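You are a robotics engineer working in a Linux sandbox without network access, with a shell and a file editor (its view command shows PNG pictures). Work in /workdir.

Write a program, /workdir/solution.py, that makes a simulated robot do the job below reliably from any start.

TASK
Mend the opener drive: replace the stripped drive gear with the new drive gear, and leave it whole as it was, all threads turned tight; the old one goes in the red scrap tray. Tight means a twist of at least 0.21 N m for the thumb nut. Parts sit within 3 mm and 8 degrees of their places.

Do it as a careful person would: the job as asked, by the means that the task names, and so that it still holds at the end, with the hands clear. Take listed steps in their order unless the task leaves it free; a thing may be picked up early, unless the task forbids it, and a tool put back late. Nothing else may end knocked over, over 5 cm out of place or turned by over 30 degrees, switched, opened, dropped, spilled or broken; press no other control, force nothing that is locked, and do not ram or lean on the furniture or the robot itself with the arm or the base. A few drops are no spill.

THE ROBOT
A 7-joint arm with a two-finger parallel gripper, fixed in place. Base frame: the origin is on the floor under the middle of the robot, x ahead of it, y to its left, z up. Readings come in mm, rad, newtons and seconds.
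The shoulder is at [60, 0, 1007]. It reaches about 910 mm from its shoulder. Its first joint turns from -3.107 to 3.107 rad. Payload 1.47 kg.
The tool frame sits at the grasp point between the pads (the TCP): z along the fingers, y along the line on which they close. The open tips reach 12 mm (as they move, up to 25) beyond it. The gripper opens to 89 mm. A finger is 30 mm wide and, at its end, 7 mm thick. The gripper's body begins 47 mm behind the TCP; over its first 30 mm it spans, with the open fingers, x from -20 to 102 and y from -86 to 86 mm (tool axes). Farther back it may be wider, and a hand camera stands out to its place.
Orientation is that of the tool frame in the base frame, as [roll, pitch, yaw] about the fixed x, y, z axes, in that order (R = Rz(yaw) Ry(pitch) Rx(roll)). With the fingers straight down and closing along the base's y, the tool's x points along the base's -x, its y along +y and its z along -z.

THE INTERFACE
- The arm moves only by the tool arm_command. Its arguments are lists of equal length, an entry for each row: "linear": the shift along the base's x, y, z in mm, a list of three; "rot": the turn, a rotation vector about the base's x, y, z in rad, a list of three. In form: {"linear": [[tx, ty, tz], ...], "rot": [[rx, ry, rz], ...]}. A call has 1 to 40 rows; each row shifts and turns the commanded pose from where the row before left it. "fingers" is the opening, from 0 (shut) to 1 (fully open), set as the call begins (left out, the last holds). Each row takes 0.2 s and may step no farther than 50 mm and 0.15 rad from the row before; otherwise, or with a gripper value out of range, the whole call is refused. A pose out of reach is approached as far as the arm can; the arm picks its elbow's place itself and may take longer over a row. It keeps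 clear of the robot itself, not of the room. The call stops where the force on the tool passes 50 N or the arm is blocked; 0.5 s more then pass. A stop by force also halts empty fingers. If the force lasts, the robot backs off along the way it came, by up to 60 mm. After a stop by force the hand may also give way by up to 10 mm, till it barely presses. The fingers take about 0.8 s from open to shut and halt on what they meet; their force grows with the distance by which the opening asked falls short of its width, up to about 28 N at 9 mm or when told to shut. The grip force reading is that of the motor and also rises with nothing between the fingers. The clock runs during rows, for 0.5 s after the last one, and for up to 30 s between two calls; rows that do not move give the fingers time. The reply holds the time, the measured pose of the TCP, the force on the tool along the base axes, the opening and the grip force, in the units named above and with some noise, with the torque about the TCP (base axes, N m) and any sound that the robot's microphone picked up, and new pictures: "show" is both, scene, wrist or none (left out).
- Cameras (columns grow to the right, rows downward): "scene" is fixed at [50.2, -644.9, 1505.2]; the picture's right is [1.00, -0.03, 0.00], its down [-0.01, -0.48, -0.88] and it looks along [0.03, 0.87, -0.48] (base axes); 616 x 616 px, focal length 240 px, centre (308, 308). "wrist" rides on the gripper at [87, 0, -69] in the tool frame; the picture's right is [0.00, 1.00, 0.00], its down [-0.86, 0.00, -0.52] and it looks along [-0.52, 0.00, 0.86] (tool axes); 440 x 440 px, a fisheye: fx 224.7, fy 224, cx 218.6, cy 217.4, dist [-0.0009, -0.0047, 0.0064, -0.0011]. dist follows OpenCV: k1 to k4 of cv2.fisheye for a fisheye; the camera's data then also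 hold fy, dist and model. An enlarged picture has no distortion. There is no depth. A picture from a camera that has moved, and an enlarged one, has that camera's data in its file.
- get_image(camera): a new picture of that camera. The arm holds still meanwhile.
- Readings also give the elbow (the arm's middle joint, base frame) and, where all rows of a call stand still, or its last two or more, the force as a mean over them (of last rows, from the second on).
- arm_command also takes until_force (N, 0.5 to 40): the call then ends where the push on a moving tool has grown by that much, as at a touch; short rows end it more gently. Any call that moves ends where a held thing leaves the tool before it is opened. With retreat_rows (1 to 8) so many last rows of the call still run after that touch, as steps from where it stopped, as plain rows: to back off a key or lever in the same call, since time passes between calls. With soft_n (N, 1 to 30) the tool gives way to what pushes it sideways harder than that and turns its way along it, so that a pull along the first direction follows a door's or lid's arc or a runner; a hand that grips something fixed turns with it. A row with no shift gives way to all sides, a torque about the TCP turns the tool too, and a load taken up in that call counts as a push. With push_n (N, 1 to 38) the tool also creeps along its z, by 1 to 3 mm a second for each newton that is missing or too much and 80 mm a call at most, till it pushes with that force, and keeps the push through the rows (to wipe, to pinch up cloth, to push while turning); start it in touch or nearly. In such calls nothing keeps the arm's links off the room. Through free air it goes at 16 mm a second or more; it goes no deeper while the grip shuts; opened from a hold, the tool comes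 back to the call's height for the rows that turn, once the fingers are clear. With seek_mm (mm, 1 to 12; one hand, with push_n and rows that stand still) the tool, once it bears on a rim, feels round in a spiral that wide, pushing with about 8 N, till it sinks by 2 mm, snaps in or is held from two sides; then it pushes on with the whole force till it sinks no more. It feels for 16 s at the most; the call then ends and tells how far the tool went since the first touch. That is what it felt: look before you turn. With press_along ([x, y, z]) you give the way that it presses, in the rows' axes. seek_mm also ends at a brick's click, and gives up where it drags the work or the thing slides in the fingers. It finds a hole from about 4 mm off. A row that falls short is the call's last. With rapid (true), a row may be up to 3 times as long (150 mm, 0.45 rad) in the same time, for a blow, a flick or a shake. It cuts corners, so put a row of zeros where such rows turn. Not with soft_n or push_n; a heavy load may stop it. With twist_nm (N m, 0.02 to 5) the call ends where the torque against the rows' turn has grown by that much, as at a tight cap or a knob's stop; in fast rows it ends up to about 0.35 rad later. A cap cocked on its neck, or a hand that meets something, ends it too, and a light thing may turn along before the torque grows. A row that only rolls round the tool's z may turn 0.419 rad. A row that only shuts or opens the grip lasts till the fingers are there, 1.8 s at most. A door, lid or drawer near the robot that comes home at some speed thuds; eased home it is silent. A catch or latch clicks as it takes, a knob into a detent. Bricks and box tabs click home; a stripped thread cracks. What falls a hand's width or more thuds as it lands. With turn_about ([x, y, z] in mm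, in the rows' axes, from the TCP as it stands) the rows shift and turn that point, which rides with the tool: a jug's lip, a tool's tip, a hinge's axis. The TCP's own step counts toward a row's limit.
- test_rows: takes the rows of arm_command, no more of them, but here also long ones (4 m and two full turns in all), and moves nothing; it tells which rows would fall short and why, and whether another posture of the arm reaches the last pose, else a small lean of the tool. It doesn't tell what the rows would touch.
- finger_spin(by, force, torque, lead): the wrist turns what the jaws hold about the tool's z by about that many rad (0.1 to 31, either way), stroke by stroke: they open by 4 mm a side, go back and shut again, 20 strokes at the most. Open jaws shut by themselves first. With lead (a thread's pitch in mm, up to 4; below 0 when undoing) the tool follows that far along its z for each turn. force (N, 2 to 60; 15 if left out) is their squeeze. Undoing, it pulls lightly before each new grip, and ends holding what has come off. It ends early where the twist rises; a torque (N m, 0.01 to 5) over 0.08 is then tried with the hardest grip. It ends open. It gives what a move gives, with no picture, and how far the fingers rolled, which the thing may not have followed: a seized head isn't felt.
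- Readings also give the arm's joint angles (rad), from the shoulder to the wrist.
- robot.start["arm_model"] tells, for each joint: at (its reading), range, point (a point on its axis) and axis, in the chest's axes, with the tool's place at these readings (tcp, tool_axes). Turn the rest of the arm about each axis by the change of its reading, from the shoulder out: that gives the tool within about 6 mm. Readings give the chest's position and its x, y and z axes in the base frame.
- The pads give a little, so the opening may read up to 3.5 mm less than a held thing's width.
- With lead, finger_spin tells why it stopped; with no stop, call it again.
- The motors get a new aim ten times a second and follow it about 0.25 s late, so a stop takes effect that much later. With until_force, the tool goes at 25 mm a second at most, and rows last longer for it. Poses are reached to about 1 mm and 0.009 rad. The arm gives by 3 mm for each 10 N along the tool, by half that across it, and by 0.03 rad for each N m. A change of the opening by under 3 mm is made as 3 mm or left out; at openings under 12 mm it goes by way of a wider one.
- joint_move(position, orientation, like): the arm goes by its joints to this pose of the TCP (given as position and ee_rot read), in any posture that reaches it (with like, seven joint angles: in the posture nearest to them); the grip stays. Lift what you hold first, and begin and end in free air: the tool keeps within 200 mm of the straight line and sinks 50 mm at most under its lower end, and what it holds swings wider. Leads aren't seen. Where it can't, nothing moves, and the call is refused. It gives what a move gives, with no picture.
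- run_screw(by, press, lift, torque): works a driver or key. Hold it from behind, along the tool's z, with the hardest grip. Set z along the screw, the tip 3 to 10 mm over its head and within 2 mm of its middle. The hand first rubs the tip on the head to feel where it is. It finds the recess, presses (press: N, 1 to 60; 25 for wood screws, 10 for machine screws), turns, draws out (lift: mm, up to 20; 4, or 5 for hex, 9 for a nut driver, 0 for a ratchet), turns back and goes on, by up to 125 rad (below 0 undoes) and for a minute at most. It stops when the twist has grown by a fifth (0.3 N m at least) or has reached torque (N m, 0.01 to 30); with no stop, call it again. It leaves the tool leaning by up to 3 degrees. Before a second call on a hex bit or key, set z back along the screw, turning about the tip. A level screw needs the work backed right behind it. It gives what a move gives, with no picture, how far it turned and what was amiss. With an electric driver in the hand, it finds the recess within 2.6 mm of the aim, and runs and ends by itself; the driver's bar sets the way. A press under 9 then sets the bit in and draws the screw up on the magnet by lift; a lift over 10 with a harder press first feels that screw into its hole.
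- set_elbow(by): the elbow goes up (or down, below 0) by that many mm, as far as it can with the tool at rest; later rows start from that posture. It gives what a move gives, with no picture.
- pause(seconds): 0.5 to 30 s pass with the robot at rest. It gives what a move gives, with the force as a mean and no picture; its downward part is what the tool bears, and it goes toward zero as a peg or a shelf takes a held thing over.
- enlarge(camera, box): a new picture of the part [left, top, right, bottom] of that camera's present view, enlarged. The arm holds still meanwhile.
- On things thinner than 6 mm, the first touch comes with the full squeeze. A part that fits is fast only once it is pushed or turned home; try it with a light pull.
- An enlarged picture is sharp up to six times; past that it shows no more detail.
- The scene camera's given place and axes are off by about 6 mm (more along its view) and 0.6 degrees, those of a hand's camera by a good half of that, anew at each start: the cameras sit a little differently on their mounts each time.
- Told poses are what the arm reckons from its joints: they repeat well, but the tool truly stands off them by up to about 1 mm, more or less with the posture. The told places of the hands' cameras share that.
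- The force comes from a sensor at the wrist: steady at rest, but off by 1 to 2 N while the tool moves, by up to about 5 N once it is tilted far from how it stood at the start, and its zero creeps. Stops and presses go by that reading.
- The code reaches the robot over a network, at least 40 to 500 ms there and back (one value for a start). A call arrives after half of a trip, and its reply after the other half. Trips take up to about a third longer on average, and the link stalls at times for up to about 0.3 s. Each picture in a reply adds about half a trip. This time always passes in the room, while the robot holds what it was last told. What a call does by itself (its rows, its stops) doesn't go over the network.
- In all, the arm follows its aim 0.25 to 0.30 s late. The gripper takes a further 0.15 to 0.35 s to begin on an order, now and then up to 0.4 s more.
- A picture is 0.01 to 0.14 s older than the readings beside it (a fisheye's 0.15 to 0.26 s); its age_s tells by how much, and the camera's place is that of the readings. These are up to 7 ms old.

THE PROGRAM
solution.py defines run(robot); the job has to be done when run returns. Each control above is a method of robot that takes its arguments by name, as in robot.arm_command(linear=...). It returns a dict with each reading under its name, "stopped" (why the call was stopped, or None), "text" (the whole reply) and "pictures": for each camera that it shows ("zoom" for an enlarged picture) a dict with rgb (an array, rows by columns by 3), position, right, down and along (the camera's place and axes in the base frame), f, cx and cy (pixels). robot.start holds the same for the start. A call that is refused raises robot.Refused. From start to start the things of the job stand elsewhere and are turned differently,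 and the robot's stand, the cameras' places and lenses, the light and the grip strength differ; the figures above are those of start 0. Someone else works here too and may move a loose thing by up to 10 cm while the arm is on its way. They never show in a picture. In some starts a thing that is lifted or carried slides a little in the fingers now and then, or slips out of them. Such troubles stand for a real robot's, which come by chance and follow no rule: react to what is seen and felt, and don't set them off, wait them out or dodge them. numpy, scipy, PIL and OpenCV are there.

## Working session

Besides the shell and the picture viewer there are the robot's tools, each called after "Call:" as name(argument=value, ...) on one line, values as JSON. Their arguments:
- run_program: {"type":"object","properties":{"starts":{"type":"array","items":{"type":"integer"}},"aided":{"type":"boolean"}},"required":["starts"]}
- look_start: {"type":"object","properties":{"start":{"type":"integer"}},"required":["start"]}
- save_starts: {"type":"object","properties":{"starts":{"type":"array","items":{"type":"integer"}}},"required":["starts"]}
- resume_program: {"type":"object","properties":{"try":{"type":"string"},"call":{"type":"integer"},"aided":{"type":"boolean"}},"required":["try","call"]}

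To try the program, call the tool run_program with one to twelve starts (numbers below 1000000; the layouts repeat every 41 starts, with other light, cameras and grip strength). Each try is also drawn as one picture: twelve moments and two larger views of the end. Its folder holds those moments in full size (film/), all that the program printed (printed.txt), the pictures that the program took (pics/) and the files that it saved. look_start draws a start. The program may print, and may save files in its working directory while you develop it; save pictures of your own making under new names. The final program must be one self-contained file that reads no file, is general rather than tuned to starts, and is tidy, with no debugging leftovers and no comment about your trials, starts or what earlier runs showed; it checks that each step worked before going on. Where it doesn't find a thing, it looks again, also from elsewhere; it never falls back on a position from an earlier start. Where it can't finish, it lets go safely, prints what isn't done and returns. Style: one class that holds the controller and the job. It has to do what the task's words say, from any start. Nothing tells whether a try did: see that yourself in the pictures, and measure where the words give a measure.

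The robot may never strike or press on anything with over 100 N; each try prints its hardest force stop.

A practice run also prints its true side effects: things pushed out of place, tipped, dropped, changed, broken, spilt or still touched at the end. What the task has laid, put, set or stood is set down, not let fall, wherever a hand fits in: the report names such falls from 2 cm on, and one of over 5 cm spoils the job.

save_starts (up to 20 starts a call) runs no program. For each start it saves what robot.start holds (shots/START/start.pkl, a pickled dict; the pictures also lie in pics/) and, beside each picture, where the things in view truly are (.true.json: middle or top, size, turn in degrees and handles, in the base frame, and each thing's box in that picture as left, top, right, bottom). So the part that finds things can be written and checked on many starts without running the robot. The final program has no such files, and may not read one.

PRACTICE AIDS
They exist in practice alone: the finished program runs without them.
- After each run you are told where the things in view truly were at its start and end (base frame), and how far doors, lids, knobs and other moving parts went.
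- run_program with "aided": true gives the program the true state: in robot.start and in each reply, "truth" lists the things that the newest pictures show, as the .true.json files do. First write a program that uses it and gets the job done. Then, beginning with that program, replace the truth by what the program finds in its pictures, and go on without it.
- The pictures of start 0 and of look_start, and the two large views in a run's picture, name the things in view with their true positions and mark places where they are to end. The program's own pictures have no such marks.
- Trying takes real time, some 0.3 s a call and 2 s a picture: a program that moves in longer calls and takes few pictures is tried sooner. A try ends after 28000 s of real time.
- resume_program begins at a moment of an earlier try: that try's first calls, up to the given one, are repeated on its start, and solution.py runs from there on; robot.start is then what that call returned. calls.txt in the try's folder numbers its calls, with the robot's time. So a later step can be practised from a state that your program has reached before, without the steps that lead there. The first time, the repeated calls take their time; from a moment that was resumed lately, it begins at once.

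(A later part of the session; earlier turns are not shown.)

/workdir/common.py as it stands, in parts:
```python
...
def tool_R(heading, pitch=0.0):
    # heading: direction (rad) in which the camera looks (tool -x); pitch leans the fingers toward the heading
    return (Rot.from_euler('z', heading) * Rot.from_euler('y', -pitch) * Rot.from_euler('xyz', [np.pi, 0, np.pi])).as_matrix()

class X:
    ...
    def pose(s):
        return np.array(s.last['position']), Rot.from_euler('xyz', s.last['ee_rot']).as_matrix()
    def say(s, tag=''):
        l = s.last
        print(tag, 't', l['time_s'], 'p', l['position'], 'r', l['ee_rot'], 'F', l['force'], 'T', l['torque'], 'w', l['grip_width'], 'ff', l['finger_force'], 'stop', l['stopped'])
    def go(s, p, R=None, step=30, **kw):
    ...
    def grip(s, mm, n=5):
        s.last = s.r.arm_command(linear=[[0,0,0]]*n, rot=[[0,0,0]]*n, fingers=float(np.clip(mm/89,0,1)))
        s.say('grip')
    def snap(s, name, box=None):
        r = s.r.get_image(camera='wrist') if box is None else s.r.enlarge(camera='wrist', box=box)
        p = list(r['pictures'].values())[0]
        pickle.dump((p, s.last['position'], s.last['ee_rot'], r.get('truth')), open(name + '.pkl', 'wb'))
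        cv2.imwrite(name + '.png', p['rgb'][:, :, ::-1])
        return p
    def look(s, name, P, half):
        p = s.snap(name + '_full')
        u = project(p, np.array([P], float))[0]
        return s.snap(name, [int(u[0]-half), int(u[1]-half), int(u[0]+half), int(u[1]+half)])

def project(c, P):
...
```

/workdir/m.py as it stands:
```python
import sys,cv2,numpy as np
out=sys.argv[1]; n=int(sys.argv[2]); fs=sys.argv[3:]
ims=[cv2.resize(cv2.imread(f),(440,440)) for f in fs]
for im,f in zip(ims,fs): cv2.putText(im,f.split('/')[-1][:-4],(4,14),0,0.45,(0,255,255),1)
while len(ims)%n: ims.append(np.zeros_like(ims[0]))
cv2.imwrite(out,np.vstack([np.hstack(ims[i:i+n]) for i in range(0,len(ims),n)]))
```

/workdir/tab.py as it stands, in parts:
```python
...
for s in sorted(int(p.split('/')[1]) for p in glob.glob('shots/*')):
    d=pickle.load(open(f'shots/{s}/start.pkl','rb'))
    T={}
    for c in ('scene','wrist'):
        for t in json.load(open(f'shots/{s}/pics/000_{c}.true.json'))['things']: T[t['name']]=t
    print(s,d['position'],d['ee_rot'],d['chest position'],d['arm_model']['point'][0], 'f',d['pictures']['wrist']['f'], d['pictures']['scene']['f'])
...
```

View /workdir/pics/m.png

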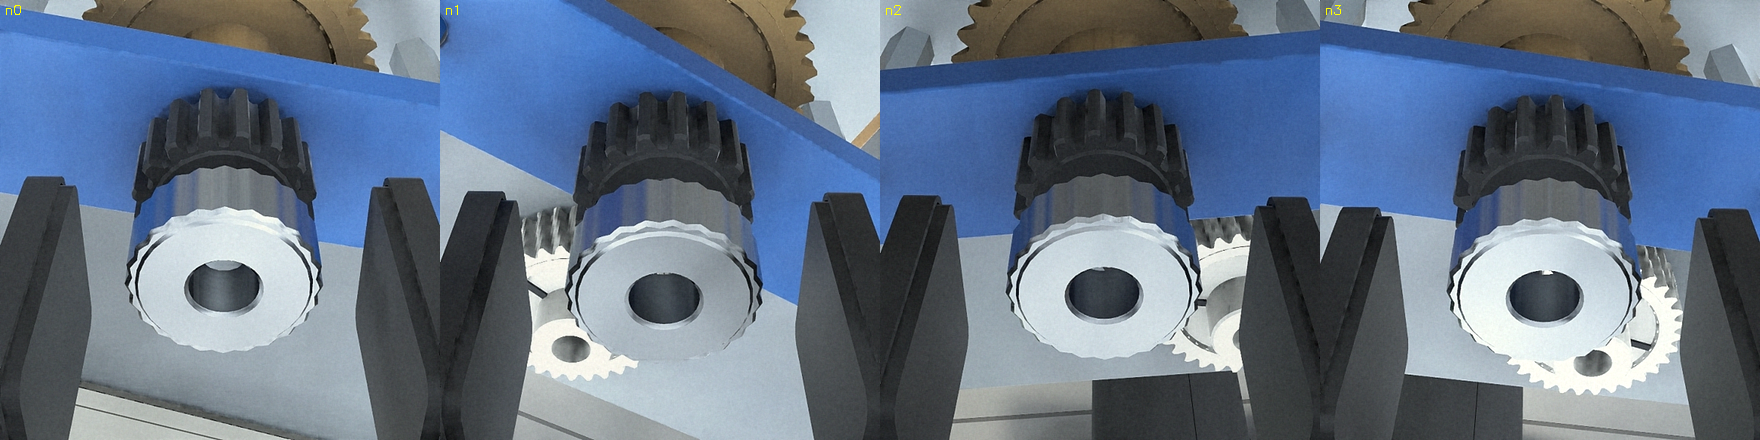

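```bash
cd /workdir; cat >> common.py <<'E'

def tr(x, *names):
    r = x.r.get_image(camera='wrist')
    print('   TRUTH', [(q['name'], q.get('centre'), q['yaw'], q.get('tilt')) for q in r['truth'] if q['name'] in names])

def rel(x, d=(0,0,0), w=(0,0,0), n=1, still=2, tag='rel', **kw):
    x.last = x.r.arm_command(linear=[(np.array(d,float)/n).tolist()]*n + [[0,0,0]]*still, rot=[(np.array(w,float)/n).tolist()]*n + [[0,0,0]]*still, **kw)
    x.say(tag)
    return x.last
E
cat common.py > solution.py; cat >> solution.py <<'E'

def run(robot):
    x = X(robot)
    rel(x)
    tr(x,'thumb nut')
    x.grip(20)
    tr(x,'thumb nut')
    for i in range(6):
        rel(x, (0,0,1))
        tr(x,'thumb nut')
    for i in range(6):
        rel(x, (0,0,0), (0,0,0.2))
        tr(x,'thumb nut')
    x.look(f'n0', [650,10,850], 60)
E
```

```text
(no output)
```

Call:
resume_program(try="runs/008_start1", call=17, aided=true)

```text
start 1: the program ran to its end; ended at 253 s after 30 calls; force stops 0; side effects: og nut is still touched; picture: runs/009_start1/film.png
truly, at the start (base frame, mm): new drive gear middle [530.0, -29.0, 758.0], turned 78.0 degrees; shaft bracket middle [650.0, 10.0, 830.0], turned -90.0 degrees; limit gear middle [650.0, 10.0, 844.0], turned -90.0 degrees; thumb nut middle [650.0, 10.0, 858.0], turned -90.0 degrees; stripped drive gear middle [650.0, 10.0, 804.0], turned -90.0 degrees; scrap top [618.0, 247.0, 744.0], turned -84.0 degrees
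truly, at the end (base frame, mm): new drive gear middle [530.0, -29.0, 758.0], turned 78.0 degrees; shaft bracket middle [650.0, 10.0, 830.0], turned -90.0 degrees; limit gear middle [650.0, 10.0, 844.0], turned -90.0 degrees; thumb nut middle [649.0, 10.0, 873.0], turned 66.0 degrees; stripped drive gear middle [650.0, 10.0, 804.0], turned -90.0 degrees; scrap top [618.0, 247.0, 744.0], turned -84.0 degrees; red scrap tray middle [618.0, 247.0, 755.0], turned -84.0 degrees; leaflet middle [949.0, 56.0, 873.0], turned -100.0 degrees
, 887.3] r [3.14, 0.011, 0.569] F [-0.3, 0.2, -0.1] T [-0.04, -0.04, 0.01] w 44.0 ff 0.1 stop None
   TRUTH [('thumb nut', [650.0, 10.0, 867.0], -2.0, 0)]
grip t 234.8 p [649.7, 10.2, 887.4] r [3.14, 0.011, 0.571] F [-0.3, 0.0, -0.2] T [-0.03, -0.05, 0.01] w 30.0 ff 25.1 stop None
   TRUTH [('thumb nut', [650.0, 10.0, 867.0], -2.0, 0)]
rel t 236.9 p [649.8, 10.4, 889.0] r [3.14, 0.011, 0.571] F [-0.1, -0.4, -0.3] T [0.06, 0.01, 0.01] w 30.0 ff 25.1 stop None
   TRUTH [('thumb nut', [651.0, 11.0, 870.0], -2.0, 0)]
rel t 239.0 p [649.7, 10.3, 889.3] r [3.14, 0.012, 0.569] F [-0.2, 0.2, -0.9] T [-0.03, -0.02, 0.0] w 30.0 ff 25.2 stop None
   TRUTH [('thumb nut', [650.0, 10.0, 869.0], -2.0, 0)]
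rel t 240.3 p [649.8, 10.0, 890.3] r [3.14, 0.011, 0.569] F [-0.2, -0.2, -1.0] T [0.03, -0.02, 0.01] w 30.0 ff 24.8 stop None
   TRUTH [('thumb nut', [650.0, 10.0, 870.0], -2.0, 0)]
rel t 241.7 p [649.6, 10.2, 891.5] r [3.14, 0.011, 0.569] F [0.0, 0.1, -0.9] T [-0.02, 0.02, 0.01] w 30.0 ff 25.2 stop None
   TRUTH [('thumb nut', [650.0, 10.0, 871.0], -2.0, 0)]
rel t 243.0 p [649.8, 10.2, 892.2] r [3.14, 0.011, 0.569] F [-0.3, -0.2, -0.8] T [0.02, -0.02, 0.0] w 30.0 ff 24.9 stop None
   TRUTH [('thumb nut', [650.0, 10.0, 872.0], -2.0, 0)]
rel t 244.3 p [649.8, 10.2, 893.2] r [3.14, 0.011, 0.569] F [-0.1, 0.0, -1.0] T [-0.01, 0.01, 0.0] w 30.0 ff 25.1 stop None
   TRUTH [('thumb nut', [650.0, 10.0, 873.0], -2.0, 0)]
rel t 245.7 p [649.7, 10.2, 893.6] r [3.14, 0.01, 0.77] F [0.1, 0.0, -0.9] T [0.0, 0.03, 0.0] w 30.0 ff 25.5 stop None
   TRUTH [('thumb nut', [650.0, 10.0, 873.0], 9.0, 0)]
rel t 247.0 p [649.7, 10.3, 893.2] r [3.14, 0.01, 0.973] F [-0.2, -0.1, -0.8] T [0.02, -0.01, -0.01] w 30.0 ff 25.1 stop None
   TRUTH [('thumb nut', [650.0, 10.0, 873.0], 21.0, 0)]
rel t 248.3 p [649.7, 10.4, 893.0] r [3.14, 0.011, 1.171] F [-0.1, -0.2, -1.0] T [0.02, 0.0, 0.0] w 30.0 ff 24.9 stop None
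   TRUTH [('thumb nut', [650.0, 11.0, 872.0], 32.0, 0)]
rel t 249.6 p [649.8, 10.4, 893.2] r [3.14, 0.009, 1.368] F [-0.3, 0.0, -0.9] T [-0.01, -0.04, 0.01] w 30.0 ff 25.2 stop None
   TRUTH [('thumb nut', [650.0, 11.0, 873.0], 44.0, 0)]
rel t 251.0 p [649.9, 10.6, 893.1] r [3.138, 0.009, 1.569] F [0.0, -0.1, -0.9] T [0.0, 0.0, 0.0] w 30.0 ff 25.0 stop None
   TRUTH [('thumb nut', [650.0, 11.0, 873.0], 55.0, 0)]
rel t 252.3 p [649.2, 10.0, 893.3] r [3.138, 0.009, 1.768] F [-0.3, 0.2, -0.8] T [-0.03, -0.03, 0.0] w 30.0 ff 24.6 stop None
   TRUTH [('thumb nut', [649.0, 10.0, 873.0], 66.0, 0)]
```

```bash
cd /workdir; cat >> common.py <<'E'

def fine(x, p, R, n=3, tol=0.25):
    for i in range(n):
        x.go(p, R)
        if np.linalg.norm(x.pose()[0]-p) < tol: break

def down(x, d, f=3, step=2):
    n = int(np.ceil(d/step))
    x.last = x.r.arm_command(linear=[[0,0,-d/n]]*n, rot=[[0,0,0]]*n, until_force=f)
    x.say('down')
E
cat common.py > solution.py; cat >> solution.py <<'E'

def run(robot):
    x = X(robot)
    R = tool_R(-np.pi/2)
    C = np.array([650.,10,0]); Z=np.array([0,0,1.])
    def park(name, xy, z, w):
        p,_ = x.pose()
        x.go([p[0],p[1],935], R)
        x.look(name+'_hand', x.pose()[0]-Z*18, 60)
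        x.look(name+'_after', [650,10,830], 70)
        x.go([*xy, 935], R)
        x.go([*xy, z+8], R)
        down(x, 14)
        x.grip(w)
        x.go([*xy, 830], R)
        x.look(name+'_park', [*xy,750], 45)
        x.go([*xy, 935], R)
        x.go([650,10,935], R)
    def take(name, z, w):
        x.grip(w+14)
        x.go(C+Z*(z+25), R)
        fine(x, C+Z*z, R)
        x.look(name+'_pre', C+Z*(z-20), 60)
        x.grip(0)
        for i in range(6): rel(x, (0,0,4), n=2)
    x.go([650,10,915])
    park('nut', (500,60), 766, 44)
    take('limit', 863, 32)
    park('limit', (500,120), 766, 46)
    take('bracket', 850.5, 36)
    park('bracket', (590,-110) , 765, 50)
    take('bush', 852, 20)
    park('bush', (500,180), 768, 36)
    take('old', 835, 26)
    x.go([650,10,935], R)
    x.look('old_hand', x.pose()[0]-Z*25, 90)
    x.go([618,247,935], R)
    x.go([618,247,805], R)
    down(x, 20)
    x.grip(44)
    x.go([618,247,935], R)
    x.look('tray', [618,247,750], 90)
    x.grip(89)
    x.go([650,10,935], R)
    x.go([650,10,890], R)
    x.look('shaft1', [650,10,820], 70)
    x.look('shaft2', [650,10,786], 36)
    x.go([620,10,935], tool_R(-0.4))
    x.go([570,30,880], tool_R(-0.4,0.6))
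    x.look('shaft3', [650,10,820], 70)
    x.look('shaft4', [650,10,786], 36)
    x.look('shaft5', [650,10,855], 36)
    x.go([570,30,950], R)
E
```

```text
(no output)
```

Call:
resume_program(try="runs/009_start1", call=47, aided=true)

```text
start 1: the program ran to its end; ended at 408 s after 137 calls; force stops 0; side effects: none; picture: runs/010_start1/film.png
truly, at the start (base frame, mm): new drive gear middle [530.0, -29.0, 758.0], turned 78.0 degrees; shaft bracket middle [650.0, 10.0, 830.0], turned -90.0 degrees; limit gear middle [650.0, 10.0, 844.0], turned -90.0 degrees; thumb nut middle [650.0, 10.0, 858.0], turned -90.0 degrees; stripped drive gear middle [650.0, 10.0, 804.0], turned -90.0 degrees; scrap top [618.0, 247.0, 744.0], turned -84.0 degrees
truly, at the end (base frame, mm): new drive gear middle [530.0, -29.0, 758.0], turned 78.0 degrees; bronze bushing middle [501.0, 179.0, 747.0], turned -90.0 degrees; shaft bracket middle [590.0, -111.0, 756.0], turned -90.0 degrees; limit gear middle [501.0, 121.0, 748.0], turned -90.0 degrees; thumb nut middle [501.0, 60.0, 746.0], turned 55.0 degrees; stripped drive gear middle [619.0, 246.0, 762.0], turned -90.0 degrees; scrap top [618.0, 247.0, 744.0], turned -84.0 degrees; red scrap tray middle [618.0, 247.0, 755.0], turned -84.0 degrees; leaflet middle [949.0, 56.0, 873.0], turned -100.0 degrees
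[649.7, 10.4, 834.8] r [3.141, 0.0, 1.569] F [-0.4, -0.2, -0.4] T [0.02, -0.07, 0.0] w 28.0 ff 28.3 stop None
rel t 372.9 p [649.5, 10.3, 839.1] r [-3.14, 0.0, 1.569] F [-0.5, -0.2, -1.1] T [0.03, -0.06, 0.0] w 28.0 ff 27.7 stop None
rel t 374.3 p [649.6, 10.2, 843.2] r [-3.14, 0.0, 1.569] F [-0.6, -0.3, -1.1] T [0.05, -0.07, 0.0] w 28.0 ff 28.2 stop None
rel t 375.8 p [649.6, 10.2, 847.1] r [-3.14, 0.0, 1.569] F [-0.5, -0.2, -1.3] T [0.03, -0.07, 0.0] w 28.0 ff 27.6 stop None
rel t 377.2 p [649.3, 10.6, 851.2] r [-3.14, 0.0, 1.569] F [-0.5, -0.2, -1.5] T [0.03, -0.07, 0.01] w 28.0 ff 28.0 stop None
rel t 378.6 p [649.6, 10.2, 855.8] r [-3.14, 0.0, 1.569] F [-0.4, -0.3, -1.4] T [0.04, -0.04, 0.01] w 28.0 ff 27.7 stop None
rel t 380.0 p [649.6, 10.3, 859.4] r [-3.14, 0.0, 1.569] F [-0.2, -0.3, -1.4] T [0.05, -0.02, 0.01] w 28.0 ff 28.2 stop None
go t 381.4 p [649.6, 10.2, 934.8] r [3.14, 0.002, 1.571] F [-0.3, -0.2, -1.2] T [0.03, -0.03, 0.0] w 28.0 ff 28.1 stop None
go t 384.1 p [617.2, 246.9, 935.1] r [3.14, 0.002, 1.573] F [-0.5, 0.2, -1.3] T [-0.01, -0.06, 0.01] w 28.0 ff 27.9 stop None
go t 385.9 p [618.2, 246.9, 804.8] r [3.138, 0.002, 1.576] F [-0.3, 0.0, -1.2] T [0.0, -0.02, 0.02] w 28.0 ff 28.0 stop None
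down t 388.2 p [618.4, 246.7, 793.0] r [3.14, 0.002, 1.576] F [-0.1, 0.2, -0.3] T [0.03, 0.01, 0.0] w 28.0 ff 28.1 stop stopped in row 9: the force on the tool changed by as much as was asked; the commanded pose now lies on the row's line, as far along as the tool got
grip t 390.2 p [618.4, 246.7, 793.0] r [3.14, 0.002, 1.576] F [-0.3, -0.1, -0.4] T [0.02, -0.03, 0.01] w 44.0 ff 0.1 stop None
go t 392.0 p [618.3, 246.7, 935.4] r [3.14, -0.007, 1.567] F [-0.5, -0.1, -0.5] T [0.03, -0.05, 0.0] w 44.0 ff 0.0 stop None
grip t 395.1 p [617.9, 247.1, 934.9] r [-3.141, -0.007, 1.567] F [-0.3, 0.0, -0.4] T [0.0, -0.04, 0.0] w 88.3 ff 0.0 stop None
go t 397.5 p [650.2, 9.8, 934.2] r [-3.141, 0.003, 1.569] F [-0.4, -0.3, -0.3] T [0.03, -0.05, 0.0] w 88.3 ff 0.1 stop None
go t 398.7 p [649.9, 10.7, 890.3] r [-3.141, 0.005, 1.569] F [-0.3, 0.0, -0.3] T [0.01, -0.03, 0.01] w 88.3 ff 0.1 stop None
go t 402.1 p [619.9, 9.7, 935.7] r [3.138, -0.005, 2.744] F [-0.5, 0.1, -0.5] T [-0.01, -0.05, 0.0] w 88.3 ff 0.1 stop None
go t 403.9 p [570.0, 29.5, 880.5] r [3.142, 0.6, 2.739] F [-0.4, 0.0, -0.4] T [-0.01, -0.05, 0.03] w 88.3 ff 0.1 stop None
go t 407.5 p [570.3, 31.1, 950.2] r [-3.142, -0.001, 1.572] F [-0.6, 0.0, -0.6] T [0.0, -0.08, 0.0] w 88.3 ff 0.0 stop None
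```

```bash
cd /workdir; d=runs/010_start1; python3 m.py pics/m.png 4 $d/{nut_hand,nut_after,nut_park,limit_pre,limit_hand,limit_after,limit_park,bracket_pre,bracket_hand,bracket_after,bracket_park,bush_pre}.png;  python3 m.py pics/m2.png 4 $d/{bush_hand,bush_after,bush_park,old_pre,old_hand,tray,shaft1,shaft2,shaft3,shaft4,shaft5}.png; grep -E "^(grip|down)" $d/printed.txt | cut -c1-140; python3 - <<'E'
import pickle
for n in ('bush_pre','bush_park','bracket_park','old_pre'):
    p,a,b,t=pickle.load(open(f'/workdir/runs/010_start1/{n}_full.pkl','rb'))
    print(n,[q for q in t if q['name'] in('bronze bushing','shaft bracket')])
E
```

```text
down t 261.3 p [500.8, 59.9, 766.9] r [3.142, 0.0, 1.569] F [-0.6, 0.0, 0.3] T [0.01, -0.04, 0.0] w 30.0 ff 24.7 stop stopped in row 6: the 
grip t 263.3 p [500.8, 59.9, 766.9] r [3.142, 0.0, 1.569] F [-0.4, 0.1, 0.1] T [-0.01, -0.05, 0.0] w 44.0 ff 0.1 stop None
grip t 270.2 p [650.2, 9.7, 934.1] r [-3.136, -0.002, 1.578] F [-0.3, -0.1, -0.1] T [0.02, -0.04, 0.0] w 46.8 ff 0.2 stop None
grip t 276.9 p [649.8, 9.7, 862.6] r [3.135, 0.0, 1.569] F [-0.2, -0.1, -0.1] T [0.02, -0.03, 0.01] w 32.1 ff 27.5 stop None
down t 293.1 p [500.4, 120.4, 766.6] r [3.138, 0.0, 1.571] F [-0.6, 0.0, 0.1] T [-0.03, -0.06, 0.01] w 32.1 ff 27.9 stop stopped in row 6: t
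grip t 295.4 p [500.4, 120.4, 766.6] r [3.138, 0.0, 1.571] F [-0.5, 0.3, -0.6] T [-0.05, -0.07, 0.01] w 46.1 ff 0.0 stop None
grip t 302.9 p [650.6, 9.9, 934.3] r [-3.142, 0.0, 1.573] F [-0.3, -0.2, -0.4] T [0.03, -0.02, 0.01] w 50.0 ff 0.0 stop None
grip t 307.3 p [649.8, 10.0, 850.3] r [3.139, -0.002, 1.564] F [-0.5, 0.0, -0.2] T [0.0, -0.04, 0.01] w 36.0 ff 27.9 stop None
down t 322.8 p [590.7, -108.9, 776.4] r [3.134, -0.007, 1.572] F [0.2, 0.3, 0.6] T [-0.08, -0.01, 0.03] w 36.0 ff 28.0 stop stopped in row 3
grip t 325.0 p [590.1, -110.0, 776.4] r [3.138, 0.005, 1.572] F [-0.5, 0.0, -0.4] T [0.0, -0.06, 0.01] w 49.6 ff 0.0 stop None
grip t 332.1 p [649.9, 9.7, 934.5] r [3.14, 0.005, 1.571] F [-0.3, -0.2, -0.3] T [0.04, -0.04, 0.0] w 33.6 ff 0.0 stop None
grip t 338.8 p [649.7, 10.4, 852.1] r [-3.138, -0.002, 1.571] F [-0.3, 0.0, -0.3] T [0.0, -0.04, 0.0] w 22.0 ff 28.3 stop None
down t 355.3 p [500.6, 179.3, 769.9] r [3.138, -0.002, 1.57] F [-0.6, -0.4, 0.2] T [0.04, -0.05, 0.0] w 22.0 ff 28.0 stop stopped in row 6: 
grip t 357.3 p [500.6, 179.3, 769.9] r [3.138, 0.0, 1.57] F [-0.4, -0.3, -0.3] T [0.04, -0.04, 0.01] w 36.0 ff 0.0 stop None
grip t 364.6 p [649.6, 10.4, 934.7] r [3.138, -0.005, 1.578] F [-0.5, -0.3, -0.5] T [0.04, -0.06, 0.01] w 40.0 ff 0.0 stop None
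grip t 371.5 p [649.7, 10.4, 834.8] r [3.141, 0.0, 1.569] F [-0.4, -0.2, -0.4] T [0.02, -0.07, 0.0] w 28.0 ff 28.3 stop None
down t 388.2 p [618.4, 246.7, 793.0] r [3.14, 0.002, 1.576] F [-0.1, 0.2, -0.3] T [0.03, 0.01, 0.0] w 28.0 ff 28.1 stop stopped in row 9: th
grip t 390.2 p [618.4, 246.7, 793.0] r [3.14, 0.002, 1.576] F [-0.3, -0.1, -0.4] T [0.02, -0.03, 0.01] w 44.0 ff 0.1 stop None
grip t 395.1 p [617.9, 247.1, 934.9] r [-3.141, -0.007, 1.567] F [-0.3, 0.0, -0.4] T [0.0, -0.04, 0.0] w 88.3 ff 0.0 stop None
bush_pre [{'name': 'bronze bushing', 'centre': [650.0, 10.0, 829.0], 'size': [28.0, 28.0, 14.0], 'yaw': -90.0, 'tilt': 0, 'foot_top_z': [822.0, 836.0]}, {'name': 'shaft bracket', 'centre': [590.0, -111.0, 756.0], 'size': [126.0, 36.0, 10.0], 'yaw': -90.0, 'tilt': 10, 'foot_top_z': [740.0, 772.0]}]
bush_park [{'name': 'bronze bushing', 'centre': [501.0, 179.0, 747.0], 'size': [28.0, 28.0, 14.0], 'yaw': -90.0, 'tilt': 0, 'foot_top_z': [740.0, 754.0]}, {'name': 'shaft bracket', 'centre': [590.0, -111.0, 756.0], 'size': [126.0, 36.0, 10.0], 'yaw': -90.0, 'tilt': 10, 'foot_top_z': [740.0, 772.0]}]
bracket_park [{'name': 'bronze bushing', 'centre': [650.0, 10.0, 829.0], 'size': [28.0, 28.0, 14.0], 'yaw': -90.0, 'tilt': 0, 'foot_top_z': [822.0, 836.0]}, {'name': 'shaft bracket', 'centre': [590.0, -111.0, 756.0], 'size': [126.0, 36.0, 10.0], 'yaw': -90.0, 'tilt': 10, 'foot_top_z': [740.0, 772.0]}]
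old_pre [{'name': 'bronze bushing', 'centre': [501.0, 179.0, 747.0], 'size': [28.0, 28.0, 14.0], 'yaw': -90.0, 'tilt': 0, 'foot_top_z': [740.0, 754.0]}, {'name': 'shaft bracket', 'centre': [590.0, -111.0, 756.0], 'size': [126.0, 36.0, 10.0], 'yaw': -90.0, 'tilt': 10, 'foot_top_z': [740.0, 772.0]}]
```

View /workdir/pics/m.png

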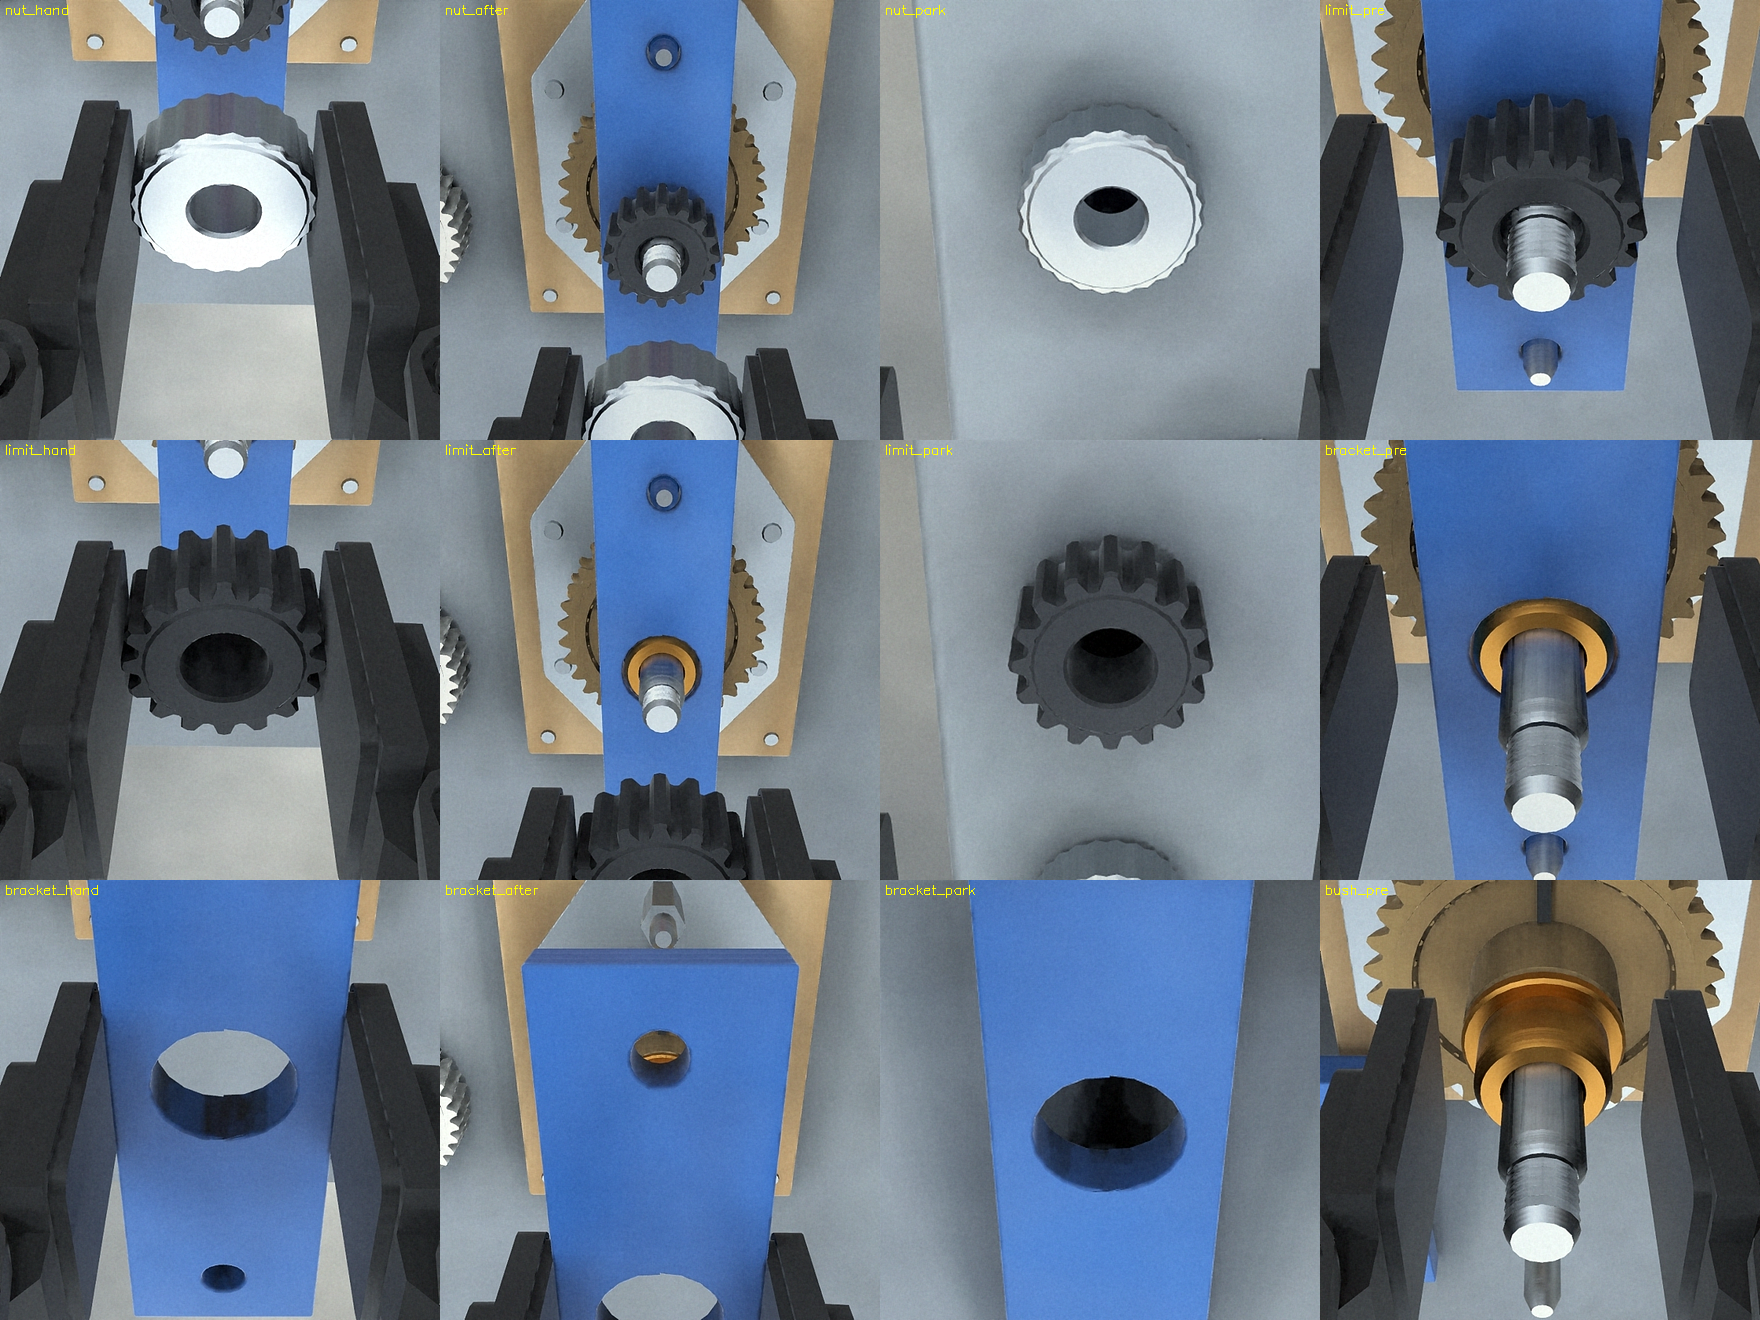

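View /workdir/pics/m2.png

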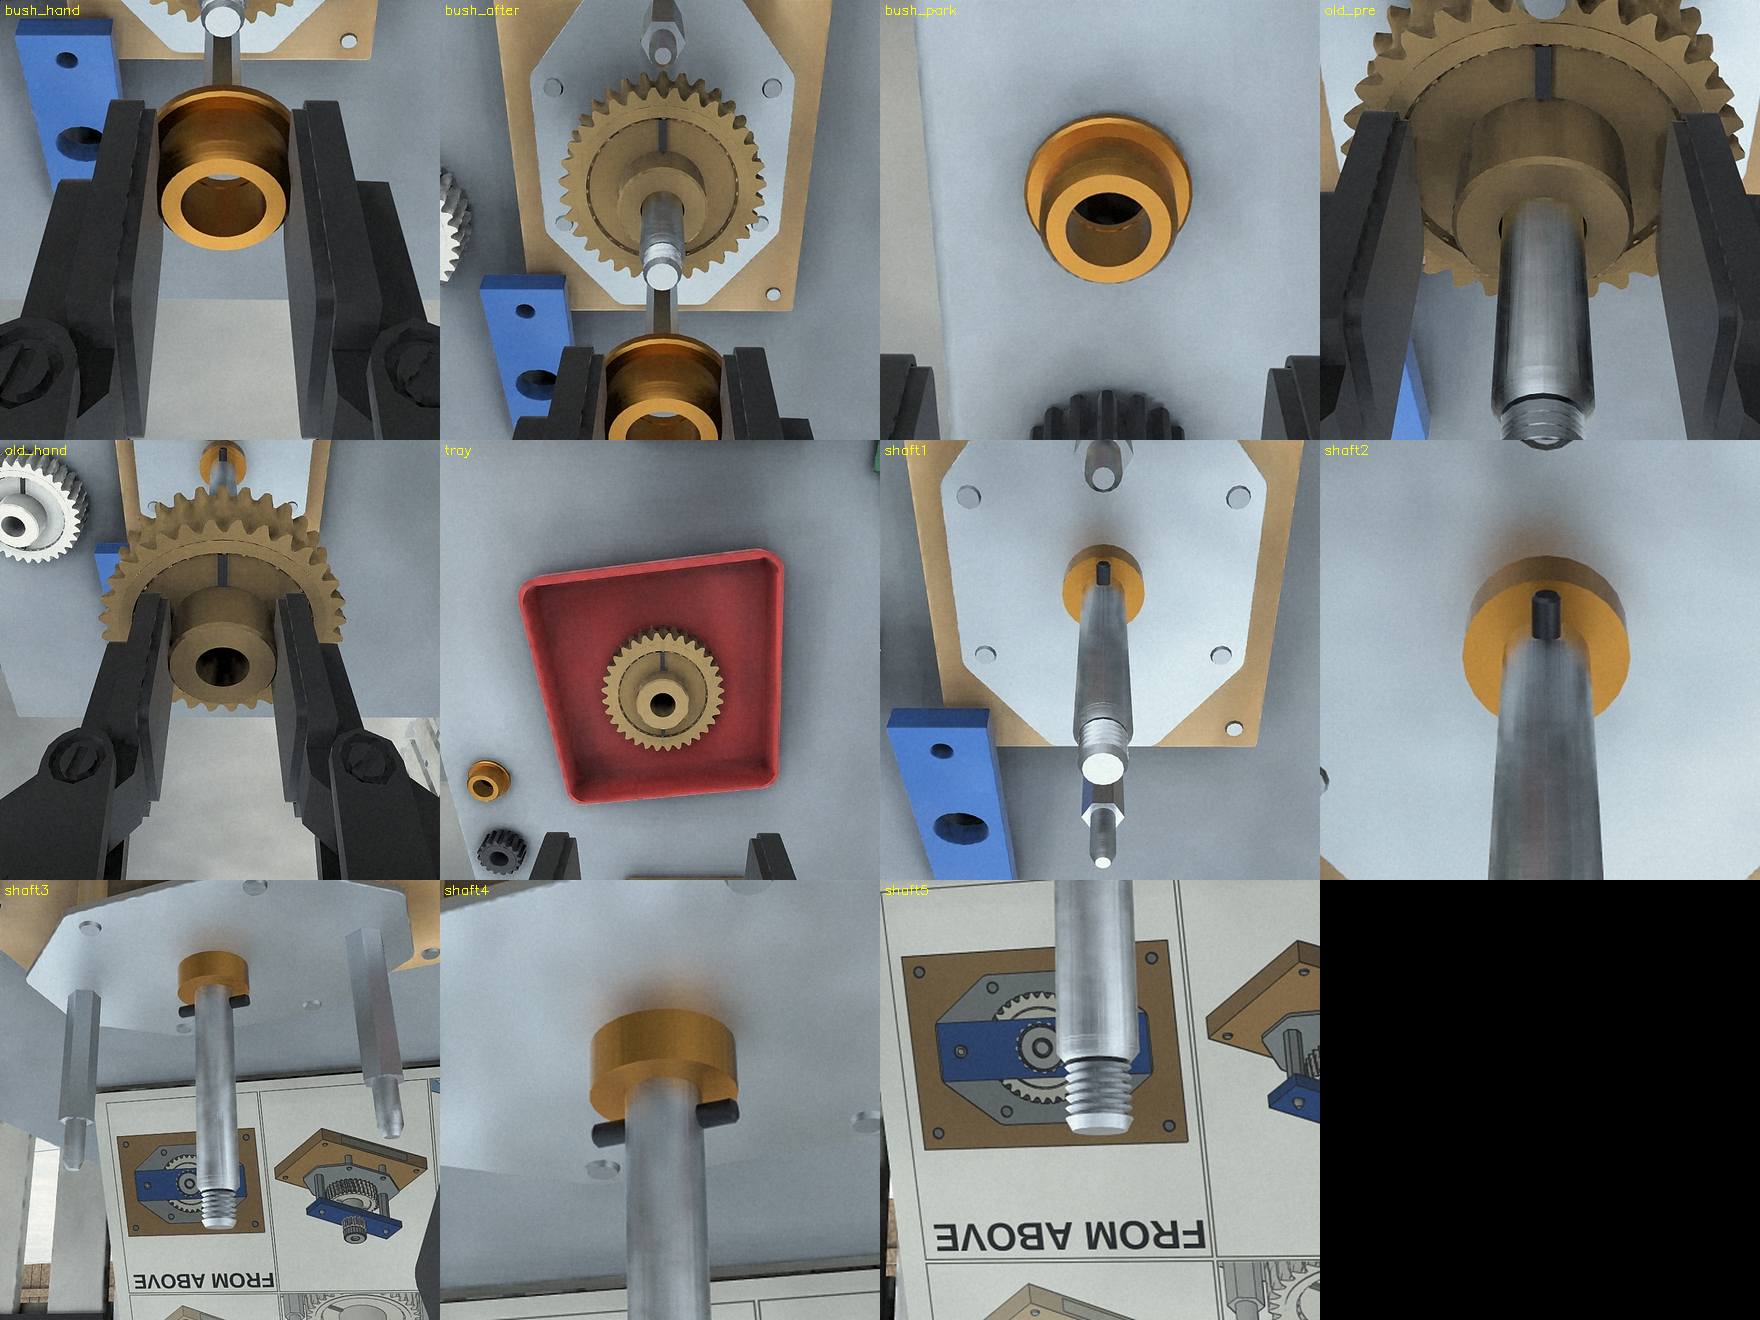

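Call:
save_starts(starts=[41,42,43,44,45,46,47,48,49,50,51,52,53,54,55,56,57,58,59,60])

```text
shots/41: start.pkl, pics/000_scene.true.json, pics/000_wrist.true.json
shots/42: start.pkl, pics/000_scene.true.json, pics/000_wrist.true.json
shots/43: start.pkl, pics/000_scene.true.json, pics/000_wrist.true.json
shots/44: start.pkl, pics/000_scene.true.json, pics/000_wrist.true.json
shots/45: start.pkl, pics/000_scene.true.json, pics/000_wrist.true.json
shots/46: start.pkl, pics/000_scene.true.json, pics/000_wrist.true.json
shots/47: start.pkl, pics/000_scene.true.json, pics/000_wrist.true.json
shots/48: start.pkl, pics/000_scene.true.json, pics/000_wrist.true.json
shots/49: start.pkl, pics/000_scene.true.json, pics/000_wrist.true.json
shots/50: start.pkl, pics/000_scene.true.json, pics/000_wrist.true.json
shots/51: start.pkl, pics/000_scene.true.json, pics/000_wrist.true.json
shots/52: start.pkl, pics/000_scene.true.json, pics/000_wrist.true.json
shots/53: start.pkl, pics/000_scene.true.json, pics/000_wrist.true.json
shots/54: start.pkl, pics/000_scene.true.json, pics/000_wrist.true.json
shots/55: start.pkl, pics/000_scene.true.json, pics/000_wrist.true.json
shots/56: start.pkl, pics/000_scene.true.json, pics/000_wrist.true.json
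shots/57: start.pkl, pics/000_scene.true.json, pics/000_wrist.true.json
shots/58: start.pkl, pics/000_scene.true.json, pics/000_wrist.true.json
shots/59: start.pkl, pics/000_scene.true.json, pics/000_wrist.true.json
shots/60: start.pkl, pics/000_scene.true.json, pics/000_wrist.true.json
```

```bash
cd /workdir; cat > ortho.py <<'E'
from common import *
import json
ims=[]
for s in range(30):
    d=pickle.load(open(f'shots/{s}/start.pkl','rb'))
    T={}
    for c in ('scene','wrist'):
        for t in json.load(open(f'shots/{s}/pics/000_{c}.true.json'))['things']: T[t['name']]=t
    b=T['shaft bracket']; a=np.radians(b['yaw']); U=np.array([np.cos(a),np.sin(a),0]); V=np.array([-np.sin(a),np.cos(a),0])
    u,v=np.meshgrid(np.arange(-450,450,2.8),np.arange(400,-350,-2.8))
    P=np.array([*b['centre'][:2],740])+u[...,None]*U+v[...,None]*V
    c=d['pictures']['wrist']; q=project(c,P).astype(np.float32)
    im=cv2.remap(c['rgb'],q[...,0],q[...,1],cv2.INTER_LINEAR)[:,:,::-1].copy()
    for k in range(-400,401,100):
        for l in range(-300,401,100): cv2.circle(im,(int((k+450)/2.8),int((400-l)/2.8)),1,(0,255,255),-1)
    cv2.putText(im,str(s),(4,14),0,0.5,(0,255,255),1)
    ims.append(im)
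    o=np.array(b['centre'])
    print(s,'robot',np.round([(np.array([60,0,0])-o)@U,(np.array([60,0,0])-o)@V]),{n[:8]:(int((np.array(t['centre'])-o)@U),int((np.array(t['centre'])-o)@V),t['yaw']-b['yaw']) for n,t in T.items() if n in('new drive gear','red scrap tray','leaflet')})
cv2.imwrite('pics/m.png',np.vstack([np.hstack(ims[i:i+6]) for i in range(0,30,6)]))
E
python3 ortho.py
```

```text
0 robot [  52. -658.] {'new driv': (152, -5, -111.0), 'red scra': (-187, -60, -23.0)}
1 robot [  10. -590.] {'new driv': (38, -120, 168.0)}
2 robot [  52. -557.] {'new driv': (152, -21, -85.0), 'red scra': (-197, -15, 26.0)}
3 robot [   3. -508.] {'new driv': (160, -71, 87.0)}
4 robot [   2. -558.] {'new driv': (154, -80, -7.0), 'red scra': (-197, 12, 28.0)}
5 robot [  52. -557.] {'new driv': (179, 60, -83.0)}
6 robot [  52. -658.] {'new driv': (165, 42, 34.0)}
7 robot [ 103. -558.] {'new driv': (151, -38, 46.0), 'red scra': (-194, -27, -1.0)}
8 robot [ 153. -557.] {'new driv': (153, -36, 82.0)}
9 robot [ 153. -557.] {'new driv': (161, -40, -47.0)}
10 robot [ 102. -658.] {'new driv': (173, 7, 189.0)}
11 robot [ 153. -658.] {'new driv': (167, -16, -28.0), 'red scra': (-231, -62, -1.0), 'leaflet': (3, 187, 0.0)}
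12 robot [ 103. -607.] {'new driv': (135, 120, -24.0), 'red scra': (-198, -75, -5.0)}
13 robot [ 153. -557.] {'new driv': (153, 33, 107.0)}
14 robot [ 103. -607.] {'new driv': (160, 48, 20.0)}
15 robot [ -40. -590.] {'new driv': (105, -111, 98.0)}
16 robot [  52. -508.] {'new driv': (174, -70, 202.0), 'red scra': (-169, -16, 11.0)}
17 robot [  52. -557.] {'new driv': (-41, 134, -92.0)}
18 robot [  60. -540.] {'new driv': (152, -42, 36.0)}
19 robot [ 102. -658.] {'new driv': (132, 9, -14.0), 'red scra': (-172, -90, 2.0)}
20 robot [  60. -640.] {'new driv': (37, -99, 132.0)}
21 robot [  60. -640.] {'new driv': (17, -117, 101.0), 'red scra': (-216, -72, 10.0)}
22 robot [ 103. -558.] {'new driv': (157, -112, 128.0)}
23 robot [ 153. -658.] {'new driv': (171, 48, 38.0)}
24 robot [ 160. -640.] {'new driv': (171, -64, 128.0)}
25 robot [  52. -608.] {'new driv': (135, -57, -58.0), 'red scra': (-197, -6, 8.0)}
26 robot [   3. -508.] {'new driv': (159, 66, 126.0)}
27 robot [ 152. -607.] {'new driv': (57, -106, -12.0), 'red scra': (-217, -70, -29.0)}
28 robot [ 153. -508.] {'new driv': (189, -79, 171.0), 'red scra': (-219, 20, 27.0)}
29 robot [ 202. -557.] {'new driv': (140, -57, -117.0)}
```

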